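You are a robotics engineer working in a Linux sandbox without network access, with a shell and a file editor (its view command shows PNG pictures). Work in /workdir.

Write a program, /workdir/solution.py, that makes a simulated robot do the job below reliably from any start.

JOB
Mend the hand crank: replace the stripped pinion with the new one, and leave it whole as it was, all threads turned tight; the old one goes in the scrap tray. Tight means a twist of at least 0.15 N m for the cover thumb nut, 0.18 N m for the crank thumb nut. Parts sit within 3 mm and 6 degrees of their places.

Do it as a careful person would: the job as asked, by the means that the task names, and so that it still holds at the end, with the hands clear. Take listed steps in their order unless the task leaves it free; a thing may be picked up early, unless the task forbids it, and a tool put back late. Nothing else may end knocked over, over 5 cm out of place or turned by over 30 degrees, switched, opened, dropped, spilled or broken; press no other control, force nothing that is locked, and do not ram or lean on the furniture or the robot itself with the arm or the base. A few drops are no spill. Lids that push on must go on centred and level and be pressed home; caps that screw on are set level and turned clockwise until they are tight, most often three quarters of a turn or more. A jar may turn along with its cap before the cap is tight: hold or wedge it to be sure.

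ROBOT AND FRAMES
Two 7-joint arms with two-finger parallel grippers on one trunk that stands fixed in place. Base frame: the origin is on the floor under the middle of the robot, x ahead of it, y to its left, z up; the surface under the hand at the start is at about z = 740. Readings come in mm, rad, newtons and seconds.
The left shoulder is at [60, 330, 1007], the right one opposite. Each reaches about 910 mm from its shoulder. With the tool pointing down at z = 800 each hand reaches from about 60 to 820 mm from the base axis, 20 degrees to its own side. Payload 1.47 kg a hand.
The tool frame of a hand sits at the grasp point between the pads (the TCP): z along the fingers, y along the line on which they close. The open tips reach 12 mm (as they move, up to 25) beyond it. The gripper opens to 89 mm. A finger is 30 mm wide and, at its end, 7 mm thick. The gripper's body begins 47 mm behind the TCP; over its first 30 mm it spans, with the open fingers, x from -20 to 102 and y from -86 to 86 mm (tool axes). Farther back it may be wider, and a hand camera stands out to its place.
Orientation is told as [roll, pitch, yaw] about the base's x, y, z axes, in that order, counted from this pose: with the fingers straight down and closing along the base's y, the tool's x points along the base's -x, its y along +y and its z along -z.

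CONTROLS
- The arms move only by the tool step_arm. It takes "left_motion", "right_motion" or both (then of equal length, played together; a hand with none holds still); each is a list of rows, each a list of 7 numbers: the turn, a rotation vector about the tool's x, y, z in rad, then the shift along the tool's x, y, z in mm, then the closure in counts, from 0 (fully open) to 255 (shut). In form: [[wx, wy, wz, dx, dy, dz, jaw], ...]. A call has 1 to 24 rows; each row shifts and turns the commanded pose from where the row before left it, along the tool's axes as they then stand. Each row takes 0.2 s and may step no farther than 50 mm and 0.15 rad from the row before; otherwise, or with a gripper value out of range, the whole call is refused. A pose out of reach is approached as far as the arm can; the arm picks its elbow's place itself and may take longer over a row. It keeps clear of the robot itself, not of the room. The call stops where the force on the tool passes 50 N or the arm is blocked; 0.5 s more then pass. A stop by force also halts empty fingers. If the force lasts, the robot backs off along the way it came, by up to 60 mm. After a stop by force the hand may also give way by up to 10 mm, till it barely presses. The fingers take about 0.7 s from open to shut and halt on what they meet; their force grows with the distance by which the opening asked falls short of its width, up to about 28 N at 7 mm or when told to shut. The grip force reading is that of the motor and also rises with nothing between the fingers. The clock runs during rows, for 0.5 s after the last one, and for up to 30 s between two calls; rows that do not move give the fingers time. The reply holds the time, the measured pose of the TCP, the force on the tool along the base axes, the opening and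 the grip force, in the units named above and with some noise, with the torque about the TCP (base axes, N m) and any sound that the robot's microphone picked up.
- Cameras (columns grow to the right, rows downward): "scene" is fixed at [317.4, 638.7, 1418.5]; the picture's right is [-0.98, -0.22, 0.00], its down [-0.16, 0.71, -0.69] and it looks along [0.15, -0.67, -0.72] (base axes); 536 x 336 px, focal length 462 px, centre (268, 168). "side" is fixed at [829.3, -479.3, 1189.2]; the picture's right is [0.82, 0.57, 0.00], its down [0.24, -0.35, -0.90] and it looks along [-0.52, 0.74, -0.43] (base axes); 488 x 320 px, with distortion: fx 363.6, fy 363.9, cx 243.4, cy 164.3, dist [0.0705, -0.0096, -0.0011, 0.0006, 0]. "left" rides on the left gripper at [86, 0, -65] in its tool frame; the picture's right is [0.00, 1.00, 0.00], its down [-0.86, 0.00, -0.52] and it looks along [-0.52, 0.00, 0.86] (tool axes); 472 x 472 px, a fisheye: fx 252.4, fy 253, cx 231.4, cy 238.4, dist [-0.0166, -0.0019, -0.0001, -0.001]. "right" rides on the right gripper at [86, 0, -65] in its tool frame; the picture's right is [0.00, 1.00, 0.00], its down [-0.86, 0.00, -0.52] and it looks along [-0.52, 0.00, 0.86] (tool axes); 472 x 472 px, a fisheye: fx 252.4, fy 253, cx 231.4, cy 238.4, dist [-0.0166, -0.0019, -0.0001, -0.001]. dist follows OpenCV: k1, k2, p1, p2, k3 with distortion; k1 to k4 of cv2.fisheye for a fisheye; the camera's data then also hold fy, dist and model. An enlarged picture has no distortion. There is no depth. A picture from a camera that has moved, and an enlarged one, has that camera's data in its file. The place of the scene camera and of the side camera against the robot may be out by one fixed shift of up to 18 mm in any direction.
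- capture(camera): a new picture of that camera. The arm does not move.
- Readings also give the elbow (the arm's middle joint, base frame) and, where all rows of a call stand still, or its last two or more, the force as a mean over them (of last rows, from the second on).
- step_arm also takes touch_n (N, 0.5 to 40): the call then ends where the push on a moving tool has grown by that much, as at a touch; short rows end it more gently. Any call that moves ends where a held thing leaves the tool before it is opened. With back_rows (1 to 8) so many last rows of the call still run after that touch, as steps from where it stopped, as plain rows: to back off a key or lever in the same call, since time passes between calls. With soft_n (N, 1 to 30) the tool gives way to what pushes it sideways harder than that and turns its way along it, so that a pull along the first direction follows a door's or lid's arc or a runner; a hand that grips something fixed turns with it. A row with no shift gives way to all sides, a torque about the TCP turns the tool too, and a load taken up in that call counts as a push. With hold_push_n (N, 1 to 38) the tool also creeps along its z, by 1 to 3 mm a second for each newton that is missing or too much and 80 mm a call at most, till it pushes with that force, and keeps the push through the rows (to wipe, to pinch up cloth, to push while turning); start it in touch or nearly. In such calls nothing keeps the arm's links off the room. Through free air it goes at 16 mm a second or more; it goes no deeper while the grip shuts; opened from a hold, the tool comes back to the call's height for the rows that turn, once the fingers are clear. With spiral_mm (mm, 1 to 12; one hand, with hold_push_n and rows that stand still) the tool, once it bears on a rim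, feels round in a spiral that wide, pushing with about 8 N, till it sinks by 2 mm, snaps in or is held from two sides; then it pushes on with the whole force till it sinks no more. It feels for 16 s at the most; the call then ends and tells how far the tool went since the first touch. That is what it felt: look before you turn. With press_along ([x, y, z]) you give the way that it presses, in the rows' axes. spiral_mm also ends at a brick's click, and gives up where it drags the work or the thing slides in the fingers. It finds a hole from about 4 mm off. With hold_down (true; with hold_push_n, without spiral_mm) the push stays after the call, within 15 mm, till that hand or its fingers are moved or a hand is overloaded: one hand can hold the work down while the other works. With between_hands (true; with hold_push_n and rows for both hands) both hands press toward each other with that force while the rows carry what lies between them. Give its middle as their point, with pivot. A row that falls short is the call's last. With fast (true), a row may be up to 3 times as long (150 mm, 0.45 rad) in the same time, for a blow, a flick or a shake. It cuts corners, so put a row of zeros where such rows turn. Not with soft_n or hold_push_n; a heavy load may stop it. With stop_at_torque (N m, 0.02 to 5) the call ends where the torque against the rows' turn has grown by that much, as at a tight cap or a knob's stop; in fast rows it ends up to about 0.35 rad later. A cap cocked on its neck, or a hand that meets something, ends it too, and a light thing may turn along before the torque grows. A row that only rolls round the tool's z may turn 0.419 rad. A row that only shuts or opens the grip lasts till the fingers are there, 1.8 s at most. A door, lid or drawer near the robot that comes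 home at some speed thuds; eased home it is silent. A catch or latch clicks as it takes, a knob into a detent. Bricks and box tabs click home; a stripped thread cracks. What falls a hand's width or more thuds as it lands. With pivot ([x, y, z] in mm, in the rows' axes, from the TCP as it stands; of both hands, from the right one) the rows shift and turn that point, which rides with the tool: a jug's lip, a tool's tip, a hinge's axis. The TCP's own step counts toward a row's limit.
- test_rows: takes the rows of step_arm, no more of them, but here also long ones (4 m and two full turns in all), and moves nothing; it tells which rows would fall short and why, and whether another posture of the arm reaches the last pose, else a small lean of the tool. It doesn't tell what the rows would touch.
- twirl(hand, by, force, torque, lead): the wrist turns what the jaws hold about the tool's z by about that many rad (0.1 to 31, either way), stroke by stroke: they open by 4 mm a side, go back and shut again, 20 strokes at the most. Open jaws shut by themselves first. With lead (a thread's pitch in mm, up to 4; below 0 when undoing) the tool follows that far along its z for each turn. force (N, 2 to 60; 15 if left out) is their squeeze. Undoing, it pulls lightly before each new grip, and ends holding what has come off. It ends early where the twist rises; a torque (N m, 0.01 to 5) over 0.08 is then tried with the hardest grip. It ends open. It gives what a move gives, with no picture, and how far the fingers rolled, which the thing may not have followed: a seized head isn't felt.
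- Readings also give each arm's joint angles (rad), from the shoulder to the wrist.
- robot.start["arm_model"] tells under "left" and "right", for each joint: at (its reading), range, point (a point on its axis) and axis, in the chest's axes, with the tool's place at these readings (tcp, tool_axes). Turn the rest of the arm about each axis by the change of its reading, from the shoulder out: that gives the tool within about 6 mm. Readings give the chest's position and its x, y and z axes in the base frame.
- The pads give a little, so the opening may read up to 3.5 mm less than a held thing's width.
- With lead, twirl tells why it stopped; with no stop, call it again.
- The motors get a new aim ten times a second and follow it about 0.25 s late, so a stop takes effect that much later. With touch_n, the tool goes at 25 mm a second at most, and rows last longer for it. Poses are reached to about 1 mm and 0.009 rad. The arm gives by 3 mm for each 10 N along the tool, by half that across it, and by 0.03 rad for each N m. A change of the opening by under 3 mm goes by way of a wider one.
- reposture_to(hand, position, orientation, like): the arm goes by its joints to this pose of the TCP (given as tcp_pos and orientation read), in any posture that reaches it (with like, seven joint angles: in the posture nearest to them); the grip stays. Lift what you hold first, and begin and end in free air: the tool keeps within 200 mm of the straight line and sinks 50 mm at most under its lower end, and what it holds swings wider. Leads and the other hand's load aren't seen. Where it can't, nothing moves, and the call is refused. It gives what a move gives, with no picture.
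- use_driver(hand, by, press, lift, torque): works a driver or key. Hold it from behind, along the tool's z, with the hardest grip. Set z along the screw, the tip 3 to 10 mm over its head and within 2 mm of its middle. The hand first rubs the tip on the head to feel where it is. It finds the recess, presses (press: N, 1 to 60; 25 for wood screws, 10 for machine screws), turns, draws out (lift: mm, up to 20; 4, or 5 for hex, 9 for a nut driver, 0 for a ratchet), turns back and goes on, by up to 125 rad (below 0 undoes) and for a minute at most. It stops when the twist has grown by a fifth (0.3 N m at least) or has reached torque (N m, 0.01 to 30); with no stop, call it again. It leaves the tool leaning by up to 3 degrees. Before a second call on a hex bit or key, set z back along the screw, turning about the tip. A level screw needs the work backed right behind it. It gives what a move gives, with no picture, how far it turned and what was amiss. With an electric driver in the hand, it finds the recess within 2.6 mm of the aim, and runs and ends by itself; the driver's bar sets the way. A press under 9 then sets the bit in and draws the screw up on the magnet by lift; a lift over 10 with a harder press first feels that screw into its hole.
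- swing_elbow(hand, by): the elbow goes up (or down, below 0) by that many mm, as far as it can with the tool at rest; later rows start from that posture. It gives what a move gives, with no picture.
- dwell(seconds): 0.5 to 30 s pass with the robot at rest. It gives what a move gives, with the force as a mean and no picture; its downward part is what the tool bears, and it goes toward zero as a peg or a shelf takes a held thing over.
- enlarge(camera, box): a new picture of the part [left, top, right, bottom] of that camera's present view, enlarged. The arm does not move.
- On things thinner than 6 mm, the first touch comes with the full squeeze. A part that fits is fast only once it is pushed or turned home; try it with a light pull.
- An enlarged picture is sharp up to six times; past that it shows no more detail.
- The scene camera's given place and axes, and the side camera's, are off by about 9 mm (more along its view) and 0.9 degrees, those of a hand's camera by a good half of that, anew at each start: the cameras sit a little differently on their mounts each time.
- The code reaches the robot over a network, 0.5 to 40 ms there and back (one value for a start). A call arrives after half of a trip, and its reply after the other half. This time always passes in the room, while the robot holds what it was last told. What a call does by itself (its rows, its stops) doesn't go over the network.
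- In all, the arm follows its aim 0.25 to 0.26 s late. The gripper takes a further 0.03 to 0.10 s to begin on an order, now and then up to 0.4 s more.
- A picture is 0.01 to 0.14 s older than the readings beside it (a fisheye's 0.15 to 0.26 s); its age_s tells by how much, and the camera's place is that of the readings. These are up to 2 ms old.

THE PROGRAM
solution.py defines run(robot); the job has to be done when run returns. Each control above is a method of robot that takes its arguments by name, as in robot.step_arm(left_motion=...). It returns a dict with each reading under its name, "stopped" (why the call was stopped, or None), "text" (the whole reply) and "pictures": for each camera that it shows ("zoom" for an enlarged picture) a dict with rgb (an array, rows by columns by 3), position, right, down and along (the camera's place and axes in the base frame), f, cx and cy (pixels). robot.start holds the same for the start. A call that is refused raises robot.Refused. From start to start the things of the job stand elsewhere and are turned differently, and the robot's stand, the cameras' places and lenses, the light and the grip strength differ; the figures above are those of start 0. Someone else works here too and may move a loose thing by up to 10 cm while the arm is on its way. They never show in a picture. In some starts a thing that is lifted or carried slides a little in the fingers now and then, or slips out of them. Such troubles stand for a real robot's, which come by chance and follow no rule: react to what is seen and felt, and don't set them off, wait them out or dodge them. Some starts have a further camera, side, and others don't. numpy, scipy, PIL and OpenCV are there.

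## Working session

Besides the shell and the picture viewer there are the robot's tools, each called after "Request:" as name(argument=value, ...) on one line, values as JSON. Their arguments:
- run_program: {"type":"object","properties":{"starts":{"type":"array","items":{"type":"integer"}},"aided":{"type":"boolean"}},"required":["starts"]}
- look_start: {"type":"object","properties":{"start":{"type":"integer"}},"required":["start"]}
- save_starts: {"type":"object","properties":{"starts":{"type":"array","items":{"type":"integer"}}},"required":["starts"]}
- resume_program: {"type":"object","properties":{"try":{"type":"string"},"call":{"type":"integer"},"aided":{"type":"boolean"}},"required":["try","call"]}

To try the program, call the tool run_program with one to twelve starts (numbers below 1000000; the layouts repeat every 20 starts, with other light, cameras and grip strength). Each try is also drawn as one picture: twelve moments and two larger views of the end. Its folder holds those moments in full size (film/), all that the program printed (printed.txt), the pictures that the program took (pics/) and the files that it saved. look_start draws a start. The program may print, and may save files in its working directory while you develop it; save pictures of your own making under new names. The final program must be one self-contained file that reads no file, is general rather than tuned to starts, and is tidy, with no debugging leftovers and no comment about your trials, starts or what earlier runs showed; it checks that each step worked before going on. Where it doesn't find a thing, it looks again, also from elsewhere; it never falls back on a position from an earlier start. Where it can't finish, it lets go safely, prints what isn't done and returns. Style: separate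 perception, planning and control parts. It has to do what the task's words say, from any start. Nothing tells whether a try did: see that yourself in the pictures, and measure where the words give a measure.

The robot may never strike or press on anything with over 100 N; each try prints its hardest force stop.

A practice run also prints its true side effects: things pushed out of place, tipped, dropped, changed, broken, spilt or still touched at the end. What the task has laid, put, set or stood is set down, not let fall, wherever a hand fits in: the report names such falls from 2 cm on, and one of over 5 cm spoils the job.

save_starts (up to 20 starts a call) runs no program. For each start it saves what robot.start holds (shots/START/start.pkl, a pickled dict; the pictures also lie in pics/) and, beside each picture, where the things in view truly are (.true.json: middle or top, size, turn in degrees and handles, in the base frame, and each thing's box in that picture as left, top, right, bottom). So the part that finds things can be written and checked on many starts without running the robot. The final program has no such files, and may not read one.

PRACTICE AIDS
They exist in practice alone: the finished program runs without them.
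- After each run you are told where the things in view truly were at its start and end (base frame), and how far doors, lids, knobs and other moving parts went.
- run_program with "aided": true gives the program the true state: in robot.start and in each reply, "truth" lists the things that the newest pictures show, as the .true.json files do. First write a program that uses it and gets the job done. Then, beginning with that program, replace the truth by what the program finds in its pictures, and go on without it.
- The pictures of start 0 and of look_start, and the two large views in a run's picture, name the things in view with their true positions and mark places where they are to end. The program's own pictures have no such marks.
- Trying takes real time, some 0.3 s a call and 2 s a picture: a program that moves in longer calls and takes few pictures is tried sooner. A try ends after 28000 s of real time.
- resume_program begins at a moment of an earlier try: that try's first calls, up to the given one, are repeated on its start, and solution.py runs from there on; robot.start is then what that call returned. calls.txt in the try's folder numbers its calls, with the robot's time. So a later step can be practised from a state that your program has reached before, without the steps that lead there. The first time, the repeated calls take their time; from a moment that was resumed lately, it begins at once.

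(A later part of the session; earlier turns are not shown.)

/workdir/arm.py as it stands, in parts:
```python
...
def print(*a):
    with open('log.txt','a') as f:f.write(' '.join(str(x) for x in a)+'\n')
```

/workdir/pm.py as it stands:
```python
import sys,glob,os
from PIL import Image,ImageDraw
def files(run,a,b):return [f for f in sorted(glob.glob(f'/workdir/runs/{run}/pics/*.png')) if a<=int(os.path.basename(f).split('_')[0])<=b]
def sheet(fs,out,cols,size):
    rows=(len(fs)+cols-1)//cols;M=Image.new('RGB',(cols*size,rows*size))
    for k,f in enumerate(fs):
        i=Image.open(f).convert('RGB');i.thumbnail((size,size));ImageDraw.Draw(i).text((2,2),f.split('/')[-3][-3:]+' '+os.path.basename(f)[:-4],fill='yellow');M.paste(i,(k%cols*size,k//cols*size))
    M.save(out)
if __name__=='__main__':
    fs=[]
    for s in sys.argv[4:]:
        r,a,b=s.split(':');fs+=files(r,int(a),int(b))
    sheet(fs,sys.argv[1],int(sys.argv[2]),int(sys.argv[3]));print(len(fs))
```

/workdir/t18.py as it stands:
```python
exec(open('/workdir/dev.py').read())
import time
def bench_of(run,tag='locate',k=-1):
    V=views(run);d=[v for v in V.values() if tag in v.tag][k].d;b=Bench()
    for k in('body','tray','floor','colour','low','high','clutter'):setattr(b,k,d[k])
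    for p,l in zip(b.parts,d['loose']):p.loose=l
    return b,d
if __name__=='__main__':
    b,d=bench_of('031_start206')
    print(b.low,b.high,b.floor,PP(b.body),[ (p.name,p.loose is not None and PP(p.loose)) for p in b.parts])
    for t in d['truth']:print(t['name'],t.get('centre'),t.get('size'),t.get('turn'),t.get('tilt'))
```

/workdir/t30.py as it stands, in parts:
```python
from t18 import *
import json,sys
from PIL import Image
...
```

```bash
cd /workdir && sed -i 's/^import json,sys/import json,sys,os/' t30.py && python3 t30.py
```

```text
[22, 26, 30, 34, 37, 41, 52, 60]
(2.50 2.95 0.36 | 0.3 0.1 0.5) (344.32 103.41 750.64 | 0.0 0.0 -73.9) 0.8912060301507537
443 hand (493.62 370.53 801.23 | 0.2 0.3 -119.6) hold (1.15 0.37 -50.48 | 0.0 -0.3 -0.2) 0.98 pose (493.65 369.49 750.75 | 0.2 -0.1 -119.9) 
      6dof hold (1.15 0.22 -50.47 | -0.3 -0.3 -0.2) 0.98
450 hand (344.70 105.46 882.89 | 0.0 -0.1 -74.1) hold (0.90 -0.25 -50.65 | -0.0 0.2 -0.1) 0.98 pose (344.78 104.41 832.24 | 0.0 0.0 -74.1) 
      6dof hold (0.88 -0.39 -50.67 | -0.3 0.2 0.0) 0.98
482 hand (344.62 105.79 882.10 | 0.4 -0.1 -74.2) hold (4.47 -0.25 -50.38 | 0.0 -7.3 -0.2) 0.99 pose (345.94 101.46 831.72 | 0.4 -7.4 -74.4) 
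      6dof hold (4.47 -0.32 -50.38 | -0.1 -7.3 -0.1) 0.98
523 hand (344.68 102.86 883.62 | 0.2 7.2 -74.0) hold (4.10 -0.23 -50.52 | 0.0 -6.6 -0.2) 0.98 pose (343.96 105.04 832.99 | 0.1 0.6 -74.3) 
      6dof hold (4.10 -0.28 -50.52 | -0.1 -6.6 -0.2) 0.98
572 hand (493.39 366.68 825.41 | 0.0 6.6 -119.2) hold (4.02 -0.27 -50.61 | 0.0 -6.1 -0.1) 0.97 pose (494.09 368.40 774.68 | 0.0 0.5 -119.2) 
      6dof hold (4.01 -0.33 -50.61 | -0.1 -6.1 -0.0) 0.97
578 hand (493.35 368.53 801.46 | 0.1 6.2 -119.2) hold (3.99 -0.17 -50.68 | 0.0 -6.2 -0.1) 0.97 pose (493.99 369.90 750.65 | 0.1 -0.0 -119.3) 
      6dof hold (3.98 -0.26 -50.69 | -0.2 -6.2 -0.0) 0.97
593 hand (493.27 369.59 801.78 | 0.1 0.3 -119.2) hold (-0.26 0.41 -51.19 | 0.0 -0.3 -0.1) 0.97 pose (493.94 369.85 750.59 | 0.1 -0.0 -119.3) 
      6dof hold (-0.26 0.31 -51.18 | -0.2 -0.4 -0.0) 0.97
600 hand (344.15 104.31 884.30 | 0.2 0.4 -74.4) hold (-0.24 -0.26 -51.39 | -0.0 -0.2 0.1) 0.97 pose (343.87 104.85 832.92 | 0.2 0.2 -74.3) 
      6dof hold (-0.25 -0.36 -51.40 | -0.2 -0.2 0.2) 0.97
601 hand (344.15 104.31 884.30 | 0.2 0.4 -74.4) hold (-0.11 -0.21 -51.63 | -0.0 -0.5 0.1) 1.00 pose (343.96 104.75 832.67 | 0.2 -0.1 -74.3) 
      6dof hold (-0.09 -0.30 -51.65 | -0.2 -0.5 0.1) 1.00
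610 hand (344.56 104.96 826.12 | 0.5 0.1 -74.4) hold (-0.02 -0.06 -51.45 | -0.0 -0.2 0.1) 0.88 pose (344.91 105.15 774.67 | 0.5 -0.1 -74.3) 
      6dof hold (-0.14 -0.27 -51.56 | -0.5 -0.1 0.2) 0.89
(344.24 104.96 750.64 | 0.0 0.0 -74.2) 0.8
451 (344.42 105.15 750.64 | 0.0 0.0 -74.2) 0.6290322580645161 (53, np.float64(62.0))
483 (344.20 104.89 750.64 | 0.0 0.0 -74.2) 0.673469387755102 (44, np.float64(50.0))
524 (344.10 104.64 750.64 | 0.0 0.0 -74.2) 0.7476635514018691 (87, np.float64(107.0))
```

```bash
cd /workdir && cmp solution.py v/final_c.py && rm -rf runs/043_*/pics
```

```text
(no output)
```

Request:
run_program(starts=[150,151,152,153,154,155,156,157,158,159])

```text
start 150: the program ran to its end; ended at 968 s after 756 calls; force stops 0; side effects: none; picture: runs/044_start150/film.png
truly, at the start (base frame, mm): hand crank body middle [382.0, 90.0, 796.0], turned -53.0 degrees; new pinion middle [321.0, -44.0, 760.0], turned 45.0 degrees; gear cover middle [389.0, 81.0, 793.0], turned -53.0 degrees; crank arm middle [366.0, 111.0, 843.0], turned -53.0 degrees; cover thumb nut middle [376.0, 30.0, 806.0], turned -53.0 degrees; cover thumb nut middle [442.0, 79.0, 806.0], turned -53.0 degrees; crank thumb nut middle [381.0, 91.0, 835.0], turned -53.0 degrees; scrap top [499.0, -95.0, 756.0], turned 58.0 degrees; scrap tray middle [499.0, -95.0, 763.0], turned 58.0 degrees; hand crank board middle [425.0, 90.0, 755.0], turned -90.0 degrees; blue shorts middle [596.0, -445.0, 771.0]; hand crank leaflet middle [749.0, 79.0, 873.0], turned -89.0 degrees; grey mending basket middle [610.0, -444.0, 770.0], turned -90.0 degrees
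truly, at the end (base frame, mm): hand crank body middle [380.0, 90.0, 796.0], turned -53.0 degrees; large gear middle [379.0, 91.0, 795.0], turned -53.0 degrees; new pinion middle [408.0, 53.0, 786.0], turned 47.0 degrees; gear cover middle [386.0, 81.0, 793.0], turned -53.0 degrees; crank arm middle [364.0, 111.0, 843.0], turned -52.0 degrees; cover thumb nut middle [374.0, 30.0, 806.0], turned 139.0 degrees; cover thumb nut middle [439.0, 79.0, 806.0], turned 135.0 degrees; crank thumb nut middle [379.0, 91.0, 835.0], turned 151.0 degrees; stripped pinion middle [498.0, -95.0, 764.0], turned -32.0 degrees; scrap top [499.0, -95.0, 756.0], turned 58.0 degrees; hand crank board middle [425.0, 90.0, 755.0], turned -90.0 degrees; folded blue shorts middle [370.0, -622.0, 763.0], turned -90.0 degrees; folded blue shorts middle [356.0, -630.0, 747.0], turned -91.0 degrees; scrap tray middle [499.0, -95.0, 763.0], turned 58.0 degrees; hand crank leaflet middle [749.0, 79.0, 873.0], turned -89.0 degrees; blue shorts middle [596.0, -445.0, 771.0]

start 151: the program ran to its end; ended at 1150 s after 889 calls; force stops 0; side effects: none; picture: runs/044_start151/film.png
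truly, at the start (base frame, mm): hand crank body middle [624.0, 321.0, 796.0], turned -115.0 degrees; new pinion middle [688.0, 164.0, 760.0], turned 25.0 degrees; gear cover middle [619.0, 311.0, 793.0], turned -115.0 degrees; crank arm middle [635.0, 345.0, 843.0], turned -115.0 degrees; cover thumb nut middle [567.0, 298.0, 806.0], turned -115.0 degrees; cover thumb nut middle [642.0, 263.0, 806.0], turned -115.0 degrees; crank thumb nut middle [624.0, 322.0, 835.0], turned -115.0 degrees; scrap top [505.0, -100.0, 756.0], turned -90.0 degrees; scrap tray middle [505.0, -100.0, 763.0], turned -90.0 degrees; hand crank board middle [575.0, 190.0, 755.0], turned -90.0 degrees
truly, at the end (base frame, mm): hand crank body middle [622.0, 323.0, 796.0], turned -115.0 degrees; large gear middle [623.0, 324.0, 795.0], turned -116.0 degrees; new pinion middle [602.0, 281.0, 786.0], turned 25.0 degrees; gear cover middle [617.0, 314.0, 793.0], turned -116.0 degrees; crank arm middle [634.0, 347.0, 843.0], turned -117.0 degrees; cover thumb nut middle [566.0, 300.0, 806.0], turned -38.0 degrees; cover thumb nut middle [640.0, 265.0, 806.0], turned 47.0 degrees; crank thumb nut middle [623.0, 324.0, 835.0], turned 85.0 degrees; stripped pinion middle [505.0, -100.0, 764.0], turned 180.0 degrees; scrap top [505.0, -99.0, 756.0], turned -90.0 degrees; hand crank board middle [575.0, 191.0, 755.0], turned -90.0 degrees; hand crank leaflet middle [876.0, 214.0, 873.0], turned -90.0 degrees; folded blue shorts middle [520.0, -522.0, 763.0], turned -90.0 degrees; folded blue shorts middle [506.0, -530.0, 747.0], turned -91.0 degrees; red t-shirt middle [765.0, 726.0, 776.0]; cream mending basket middle [760.0, 724.0, 770.0], turned -90.0 degrees

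start 152: the program ran to its end; ended at 1131 s after 862 calls; force stops 0; side effects: none; picture: runs/044_start152/film.png
truly, at the start (base frame, mm): hand crank body middle [625.0, 102.0, 796.0], turned -103.0 degrees; new pinion middle [604.0, 263.0, 760.0], turned -168.0 degrees; gear cover middle [623.0, 90.0, 793.0], turned -103.0 degrees; crank arm middle [631.0, 127.0, 843.0], turned -103.0 degrees; cover thumb nut middle [575.0, 67.0, 806.0], turned -103.0 degrees; cover thumb nut middle [655.0, 48.0, 806.0], turned -103.0 degrees; crank thumb nut middle [625.0, 103.0, 835.0], turned -103.0 degrees; scrap top [468.0, -89.0, 756.0], turned -104.0 degrees; scrap tray middle [468.0, -89.0, 763.0], turned -104.0 degrees; hand crank board middle [575.0, 140.0, 755.0], turned -90.0 degrees; hand crank leaflet middle [842.0, 215.0, 873.0], turned -90.0 degrees
truly, at the end (base frame, mm): hand crank body middle [625.0, 103.0, 796.0], turned -103.0 degrees; large gear middle [626.0, 104.0, 795.0], turned -104.0 degrees; new pinion middle [615.0, 57.0, 786.0], turned 156.0 degrees; gear cover middle [623.0, 92.0, 793.0], turned -104.0 degrees; crank arm middle [631.0, 128.0, 843.0], turned -104.0 degrees; cover thumb nut middle [575.0, 69.0, 806.0], turned 78.0 degrees; cover thumb nut middle [655.0, 50.0, 806.0], turned 87.0 degrees; crank thumb nut middle [625.0, 104.0, 835.0], turned 99.0 degrees; stripped pinion middle [464.0, -87.0, 764.0], turned -21.0 degrees; scrap top [468.0, -89.0, 756.0], turned -104.0 degrees; hand crank board middle [575.0, 140.0, 755.0], turned -90.0 degrees; hand crank leaflet middle [842.0, 215.0, 873.0], turned -90.0 degrees; scrap tray middle [468.0, -89.0, 763.0], turned -104.0 degrees; folded blue shorts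 middle [520.0, -572.0, 763.0], turned -90.0 degrees; folded blue shorts middle [506.0, -581.0, 747.0], turned -91.0 degrees

start 153: the program ran to its end; ended at 948 s after 728 calls; force stops 0; side effects: none; picture: runs/044_start153/film.png
truly, at the start (base frame, mm): hand crank body middle [415.0, 15.0, 796.0], turned -64.0 degrees; new pinion middle [530.0, -123.0, 760.0], turned 124.0 degrees; gear cover middle [420.0, 5.0, 793.0], turned -64.0 degrees; crank arm middle [403.0, 39.0, 843.0], turned -64.0 degrees; cover thumb nut middle [398.0, -43.0, 806.0], turned -64.0 degrees; cover thumb nut middle [471.0, -7.0, 806.0], turned -64.0 degrees; crank thumb nut middle [414.0, 16.0, 835.0], turned -64.0 degrees; scrap top [445.0, -178.0, 756.0], turned -77.0 degrees; scrap tray middle [445.0, -178.0, 763.0], turned -77.0 degrees; blue shorts middle [646.0, -495.0, 771.0]; grey mending basket middle [660.0, -494.0, 770.0], turned -90.0 degrees; hand crank board middle [475.0, 40.0, 755.0], turned -90.0 degrees; hand crank leaflet middle [785.0, 21.0, 873.0], turned -89.0 degrees
truly, at the end (base frame, mm): hand crank body middle [415.0, 18.0, 796.0], turned -64.0 degrees; large gear middle [415.0, 19.0, 795.0], turned -65.0 degrees; new pinion middle [435.0, -25.0, 786.0], turned 116.0 degrees; gear cover middle [420.0, 8.0, 793.0], turned -64.0 degrees; crank arm middle [404.0, 41.0, 843.0], turned -66.0 degrees; cover thumb nut middle [397.0, -41.0, 806.0], turned 128.0 degrees; cover thumb nut middle [471.0, -5.0, 806.0], turned 130.0 degrees; crank thumb nut middle [414.0, 18.0, 835.0], turned 135.0 degrees; stripped pinion middle [446.0, -177.0, 764.0], turned 13.0 degrees; scrap top [445.0, -177.0, 756.0], turned -77.0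 degrees; hand crank board middle [475.0, 41.0, 755.0], turned -90.0 degrees; scrap tray middle [445.0, -177.0, 763.0], turned -77.0 degrees; folded blue shorts middle [420.0, -672.0, 763.0], turned -90.0 degrees; folded blue shorts middle [406.0, -680.0, 747.0], turned -91.0 degrees; hand crank leaflet middle [785.0, 21.0, 873.0], turned -89.0 degrees; blue shorts middle [646.0, -495.0, 771.0]

start 154: the program ran to its end; ended at 1659 s after 1277 calls; force stops 0; side effects: none; picture: runs/044_start154/film.png
truly, at the start (base frame, mm): hand crank body middle [391.0, 36.0, 796.0], turned -85.0 degrees; new pinion middle [558.0, 115.0, 760.0], turned 89.0 degrees; gear cover middle [392.0, 25.0, 793.0], turned -85.0 degrees; crank arm middle [389.0, 62.0, 843.0], turned -85.0 degrees; cover thumb nut middle [354.0, -12.0, 806.0], turned -85.0 degrees; cover thumb nut middle [436.0, -5.0, 806.0], turned -85.0 degrees; crank thumb nut middle [391.0, 37.0, 835.0], turned -85.0 degrees; scrap top [361.0, -126.0, 756.0], turned 161.0 degrees; hand crank board middle [475.0, 40.0, 755.0], turned -90.0 degrees; scrap tray middle [361.0, -126.0, 763.0], turned 161.0 degrees; hand crank leaflet middle [781.0, 68.0, 873.0], turned -101.0 degrees
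truly, at the end (base frame, mm): hand crank body middle [390.0, 35.0, 796.0], turned -85.0 degrees; large gear middle [389.0, 36.0, 795.0], turned -86.0 degrees; new pinion middle [393.0, -11.0, 786.0], turned 174.0 degrees; gear cover middle [390.0, 24.0, 793.0], turned -85.0 degrees; crank arm middle [387.0, 61.0, 843.0], turned -85.0 degrees; cover thumb nut middle [352.0, -13.0, 806.0], turned 61.0 degrees; cover thumb nut middle [434.0, -6.0, 806.0], turned 120.0 degrees; crank thumb nut middle [390.0, 36.0, 835.0], turned 53.0 degrees; stripped pinion middle [360.0, -127.0, 764.0], turned -110.0 degrees; scrap top [361.0, -126.0, 756.0], turned 161.0 degrees; hand crank board middle [474.0, 40.0, 755.0], turned -90.0 degrees; scrap tray middle [361.0, -126.0, 763.0], turned 161.0 degrees; folded blue shorts middle [420.0, -672.0, 763.0], turned -90.0 degrees; folded blue shorts middle [406.0, -680.0, 747.0], turned -91.0 degrees; hand crank leaflet middle [781.0, 68.0, 873.0], turned -101.0 degrees; blue shorts middle [646.0, -495.0, 771.0]

start 155: the program ran to its end; ended at 963 s after 759 calls; force stops 0; side effects: none; picture: runs/044_start155/film.png
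truly, at the start (base frame, mm): hand crank body middle [478.0, 265.0, 796.0], turned -110.0 degrees; new pinion middle [322.0, 52.0, 760.0], turned -29.0 degrees; gear cover middle [474.0, 255.0, 793.0], turned -110.0 degrees; crank arm middle [487.0, 290.0, 843.0], turned -110.0 degrees; cover thumb nut middle [424.0, 237.0, 806.0], turned -110.0 degrees; cover thumb nut middle [502.0, 209.0, 806.0], turned -110.0 degrees; crank thumb nut middle [478.0, 266.0, 835.0], turned -110.0 degrees; scrap top [478.0, 16.0, 756.0], turned 124.0 degrees; scrap tray middle [478.0, 16.0, 763.0], turned 124.0 degrees; hand crank board middle [425.0, 190.0, 755.0], turned -90.0 degrees; red t-shirt middle [615.0, 726.0, 776.0]; cream mending basket middle [610.0, 724.0, 770.0], turned -90.0 degrees; hand crank leaflet middle [732.0, 179.0, 873.0], turned -80.0 degrees
truly, at the end (base frame, mm): hand crank body middle [476.0, 264.0, 796.0], turned -110.0 degrees; large gear middle [477.0, 265.0, 795.0], turned -110.0 degrees; new pinion middle [461.0, 220.0, 786.0], turned -30.0 degrees; gear cover middle [473.0, 253.0, 793.0], turned -110.0 degrees; crank arm middle [486.0, 289.0, 843.0], turned -111.0 degrees; cover thumb nut middle [423.0, 236.0, 806.0], turned 96.0 degrees; cover thumb nut middle [500.0, 208.0, 806.0], turned 38.0 degrees; crank thumb nut middle [477.0, 265.0, 835.0], turned 95.0 degrees; stripped pinion middle [478.0, 16.0, 764.0], turned -147.0 degrees; scrap top [478.0, 16.0, 756.0], turned 124.0 degrees; hand crank board middle [425.0, 190.0, 755.0], turned -90.0 degrees; hand crank leaflet middle [732.0, 179.0, 873.0], turned -80.0 degrees; folded blue shorts middle [370.0, -522.0, 763.0], turned -90.0 degrees; scrap tray middle [478.0, 16.0, 763.0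], turned 124.0 degrees; folded blue shorts middle [356.0, -530.0, 747.0], turned -91.0 degrees

start 156: the program ran to its end; ended at 904 s after 715 calls; force stops 0; side effects: none; picture: runs/044_start156/film.png
truly, at the start (base frame, mm): hand crank body middle [524.0, 274.0, 796.0], turned -42.0 degrees; new pinion middle [423.0, 97.0, 760.0], turned 100.0 degrees; gear cover middle [532.0, 266.0, 793.0], turned -42.0 degrees; crank arm middle [504.0, 291.0, 843.0], turned -42.0 degrees; cover thumb nut middle [530.0, 213.0, 806.0], turned -42.0 degrees; cover thumb nut middle [585.0, 274.0, 806.0], turned -42.0 degrees; crank thumb nut middle [523.0, 274.0, 835.0], turned -42.0 degrees; scrap top [539.0, -100.0, 756.0], turned 178.0 degrees; scrap tray middle [539.0, -100.0, 763.0], turned 178.0 degrees; hand crank board middle [525.0, 140.0, 755.0], turned -90.0 degrees; hand crank leaflet middle [828.0, 133.0, 873.0], turned -89.0 degrees
truly, at the end (base frame, mm): hand crank body middle [525.0, 274.0, 796.0], turned -42.0 degrees; large gear middle [524.0, 274.0, 795.0], turned -42.0 degrees; new pinion middle [560.0, 242.0, 786.0], turned 98.0 degrees; gear cover middle [534.0, 266.0, 793.0], turned -42.0 degrees; crank arm middle [506.0, 291.0, 843.0], turned -44.0 degrees; cover thumb nut middle [531.0, 213.0, 806.0], turned 118.0 degrees; cover thumb nut middle [585.0, 274.0, 806.0], turned 160.0 degrees; crank thumb nut middle [524.0, 274.0, 835.0], turned 158.0 degrees; stripped pinion middle [540.0, -100.0, 764.0], turned -90.0 degrees; scrap top [539.0, -100.0, 756.0], turned 178.0 degrees; hand crank board middle [525.0, 140.0, 755.0], turned -90.0 degrees; folded blue shorts middle [470.0, -572.0, 763.0], turned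 -90.0 degrees; folded blue shorts middle [456.0, -580.0, 747.0], turned -91.0 degrees; hand crank leaflet middle [828.0, 133.0, 873.0], turned -89.0 degrees; scrap tray middle [539.0, -100.0, 763.0], turned 178.0 degrees

start 157: the program ran to its end; ended at 975 s after 759 calls; force stops 0; side effects: none; picture: runs/044_start157/film.png
truly, at the start (base frame, mm): hand crank body middle [541.0, 170.0, 796.0], turned -95.0 degrees; new pinion middle [376.0, 143.0, 760.0], turned -145.0 degrees; gear cover middle [540.0, 159.0, 793.0], turned -95.0 degrees; crank arm middle [544.0, 196.0, 843.0], turned -95.0 degrees; cover thumb nut middle [497.0, 129.0, 806.0], turned -95.0 degrees; cover thumb nut middle [578.0, 122.0, 806.0], turned -95.0 degrees; crank thumb nut middle [541.0, 171.0, 835.0], turned -95.0 degrees; scrap top [427.0, -67.0, 756.0], turned -156.0 degrees; hand crank board middle [475.0, 190.0, 755.0], turned -90.0 degrees; scrap tray middle [427.0, -67.0, 763.0], turned -156.0 degrees; hand crank leaflet middle [747.0, 266.0, 873.0], turned -89.0 degrees
truly, at the end (base frame, mm): hand crank body middle [540.0, 170.0, 796.0], turned -95.0 degrees; new pinion middle [536.0, 123.0, 786.0], turned -155.0 degrees; gear cover middle [539.0, 159.0, 793.0], turned -95.0 degrees; crank arm middle [543.0, 196.0, 843.0], turned -97.0 degrees; cover thumb nut middle [495.0, 129.0, 806.0], turned 48.0 degrees; cover thumb nut middle [577.0, 121.0, 806.0], turned 56.0 degrees; crank thumb nut middle [540.0, 171.0, 835.0], turned 109.0 degrees; stripped pinion middle [426.0, -67.0, 764.0], turned -66.0 degrees; scrap top [426.0, -67.0, 756.0], turned -156.0 degrees; hand crank board middle [474.0, 190.0, 755.0], turned -90.0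 degrees; hand crank leaflet middle [747.0, 266.0, 873.0], turned -89.0 degrees; folded blue shorts middle [420.0, -522.0, 763.0], turned -90.0 degrees; folded blue shorts middle [406.0, -530.0, 747.0], turned -91.0 degrees; scrap tray middle [426.0, -67.0, 763.0], turned -156.0 degrees

start 158: the program ran to its end; ended at 945 s after 742 calls; force stops 0; side effects: none; picture: runs/044_start158/film.png
truly, at the start (base frame, mm): hand crank body middle [415.0, 145.0, 796.0], turned -82.0 degrees; new pinion middle [533.0, 142.0, 760.0], turned 13.0 degrees; gear cover middle [416.0, 134.0, 793.0], turned -82.0 degrees; crank arm middle [411.0, 171.0, 843.0], turned -82.0 degrees; cover thumb nut middle [380.0, 95.0, 806.0], turned -82.0 degrees; cover thumb nut middle [461.0, 106.0, 806.0], turned -82.0 degrees; crank thumb nut middle [414.0, 146.0, 835.0], turned -82.0 degrees; scrap top [388.0, -110.0, 756.0], turned -26.0 degrees; scrap tray middle [388.0, -110.0, 763.0], turned -26.0 degrees; hand crank board middle [425.0, 140.0, 755.0], turned -90.0 degrees; blue shorts middle [596.0, -395.0, 771.0]; grey mending basket middle [610.0, -394.0, 770.0], turned -90.0 degrees; hand crank leaflet middle [718.0, 169.0, 873.0], turned -83.0 degrees
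truly, at the end (base frame, mm): hand crank body middle [413.0, 144.0, 796.0], turned -82.0 degrees; large gear middle [413.0, 145.0, 795.0], turned -82.0 degrees; new pinion middle [420.0, 97.0, 786.0], turned -2.0 degrees; gear cover middle [415.0, 133.0, 793.0], turned -82.0 degrees; crank arm middle [410.0, 170.0, 843.0], turned -84.0 degrees; cover thumb nut middle [379.0, 94.0, 806.0], turned 94.0 degrees; cover thumb nut middle [460.0, 105.0, 806.0], turned 113.0 degrees; crank thumb nut middle [413.0, 145.0, 835.0], turned 59.0 degrees; stripped pinion middle [388.0, -109.0, 764.0], turned -115.0 degrees; scrap top [388.0, -110.0, 756.0], turned -26.0 degrees; hand crank board middle [425.0, 140.0, 755.0], turned -90.0 degrees; folded blue shorts middle [370.0, -572.0, 763.0], turned -90.0 degrees; folded blue shorts middle [356.0, -581.0, 747.0], turned -91.0 degrees; hand crank leaflet middle [718.0, 169.0, 873.0], turned -83.0 degrees; scrap tray middle [388.0, -110.0, 763.0], turned -26.0 degrees; blue shorts middle [596.0, -395.0, 771.0]

start 159: the program ran to its end; ended at 980 s after 726 calls; force stops 0; side effects: none; picture: runs/044_start159/film.png
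truly, at the start (base frame, mm): hand crank body middle [560.0, -7.0, 796.0], turned -94.0 degrees; new pinion middle [607.0, 179.0, 760.0], turned -179.0 degrees; gear cover middle [559.0, -19.0, 793.0], turned -94.0 degrees; crank arm middle [562.0, 19.0, 843.0], turned -94.0 degrees; cover thumb nut middle [516.0, -49.0, 806.0], turned -94.0 degrees; cover thumb nut middle [598.0, -55.0, 806.0], turned -94.0 degrees; crank thumb nut middle [560.0, -6.0, 835.0], turned -94.0 degrees; scrap top [503.0, -203.0, 756.0], turned 180.0 degrees; scrap tray middle [503.0, -203.0, 763.0], turned 180.0 degrees; hand crank board middle [575.0, 40.0, 755.0], turned -90.0 degrees
truly, at the end (base frame, mm): hand crank body middle [561.0, -8.0, 796.0], turned -94.0 degrees; large gear middle [561.0, -7.0, 795.0], turned -94.0 degrees; new pinion middle [558.0, -55.0, 786.0], turned -174.0 degrees; gear cover middle [560.0, -19.0, 793.0], turned -94.0 degrees; crank arm middle [562.0, 18.0, 843.0], turned -93.0 degrees; cover thumb nut middle [517.0, -49.0, 806.0], turned 92.0 degrees; cover thumb nut middle [599.0, -55.0, 806.0], turned 62.0 degrees; crank thumb nut middle [561.0, -7.0, 835.0], turned 109.0 degrees; stripped pinion middle [504.0, -203.0, 764.0], turned -89.0 degrees; scrap top [504.0, -203.0, 756.0], turned 180.0 degrees; hand crank board middle [575.0, 40.0, 755.0], turned -90.0 degrees; scrap tray middle [504.0, -203.0, 763.0], turned 180.0 degrees; hand crank leaflet middle [865.0, 69.0, 873.0], turned -92.0 degrees; folded blue shorts middle [520.0, -672.0, 763.0], turned -90.0 degrees; folded blue shorts middle [506.0, -680.0, 747.0], turned -91.0 degrees
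```

```bash
cd /workdir; for r in runs/044_*; do echo "$r printed=$(wc -c < $r/printed.txt) captures=$(grep -c capture $r/calls.txt): $(grep capture $r/calls.txt | awk '{printf "%s ",$1}')"; done; python3 - <<'E'
import sys;sys.path.insert(0,'/workdir')
from pm import *
for name,rs in (('a',[r for r in range(150,160) if r!=154]),('b',[154])):
  fs=[]
  for r in rs:
    F=files('044_start%d'%r,20,9999);F.sort(key=lambda f:int(os.path.basename(f).split('_')[0]))
    for i,f in enumerate(F[:-2]):
        if 'left' in f and 'left' in F[i+1] and 'left' not in F[i+2]:fs+=[F[i-1],F[i],F[i+2]]
  sheet(fs,f'/workdir/pics/{name}15x.png',6,240)
E
```

```text
runs/044_start150 printed=0 captures=6: 5 8 11 14 356 383 
runs/044_start151 printed=0 captures=10: 5 8 11 14 374 401 455 458 531 534 
runs/044_start152 printed=0 captures=8: 5 8 11 14 343 369 467 470 
runs/044_start153 printed=0 captures=6: 5 8 11 14 327 353 
runs/044_start154 printed=0 captures=14: 5 8 11 14 336 363 388 391 779 782 810 813 936 939 
runs/044_start155 printed=0 captures=6: 5 8 11 14 330 356 
runs/044_start156 printed=0 captures=6: 5 8 11 14 326 353 
runs/044_start157 printed=0 captures=8: 5 8 11 14 335 362 649 652 
runs/044_start158 printed=0 captures=6: 5 8 11 14 337 364 
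runs/044_start159 printed=0 captures=6: 5 8 11 14 334 361 
```

View /workdir/pics/a15x.png

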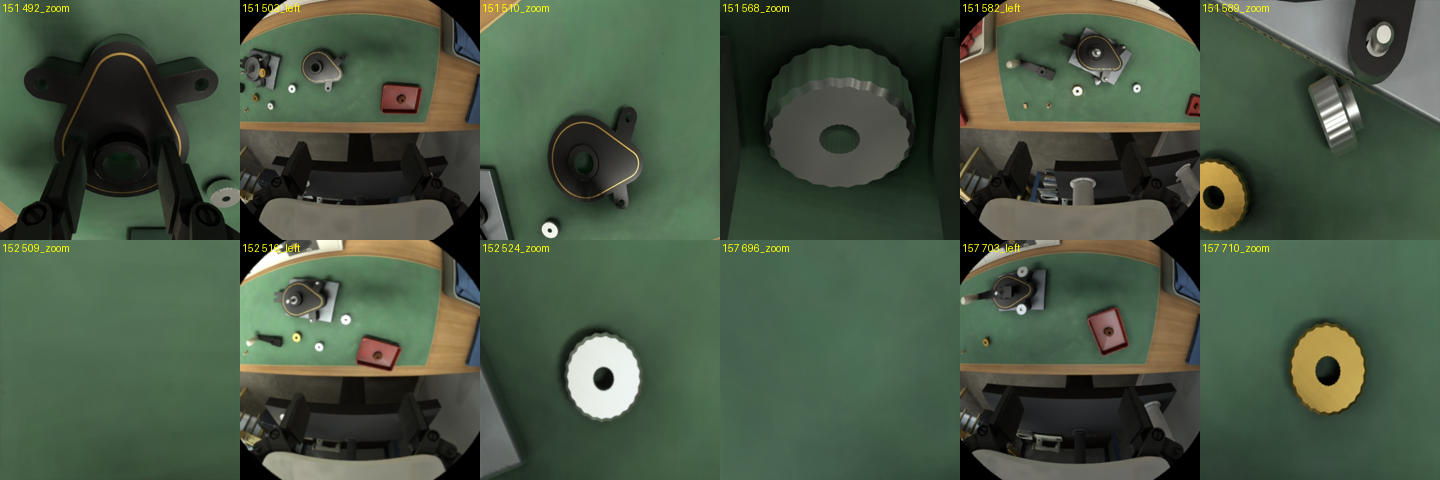

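View /workdir/pics/b15x.png

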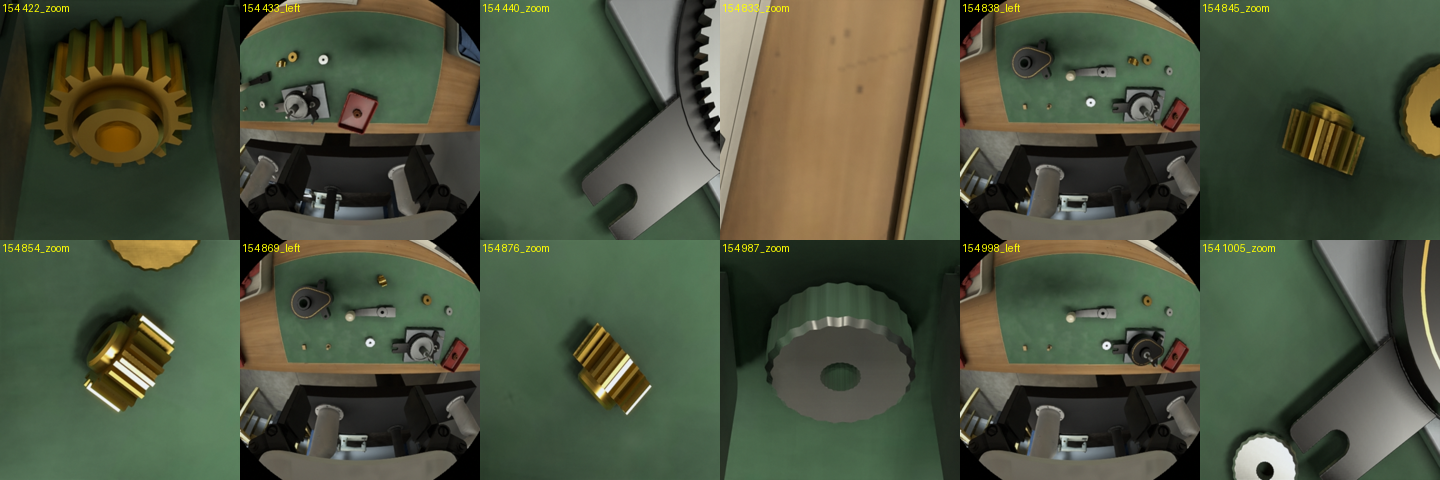

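```bash
cd /workdir && cmp solution.py v/final_c.py && cmp solution.py runs/044_start159/solution.py && echo same && grep -cE "cfg|pickle|truth|open\(" solution.py; mkdir -p /tmp/chk && cp solution.py /tmp/chk && cd /tmp/chk && python3 -c "import solution; print(callable(solution.run))"
```

```text
same
0
True
```

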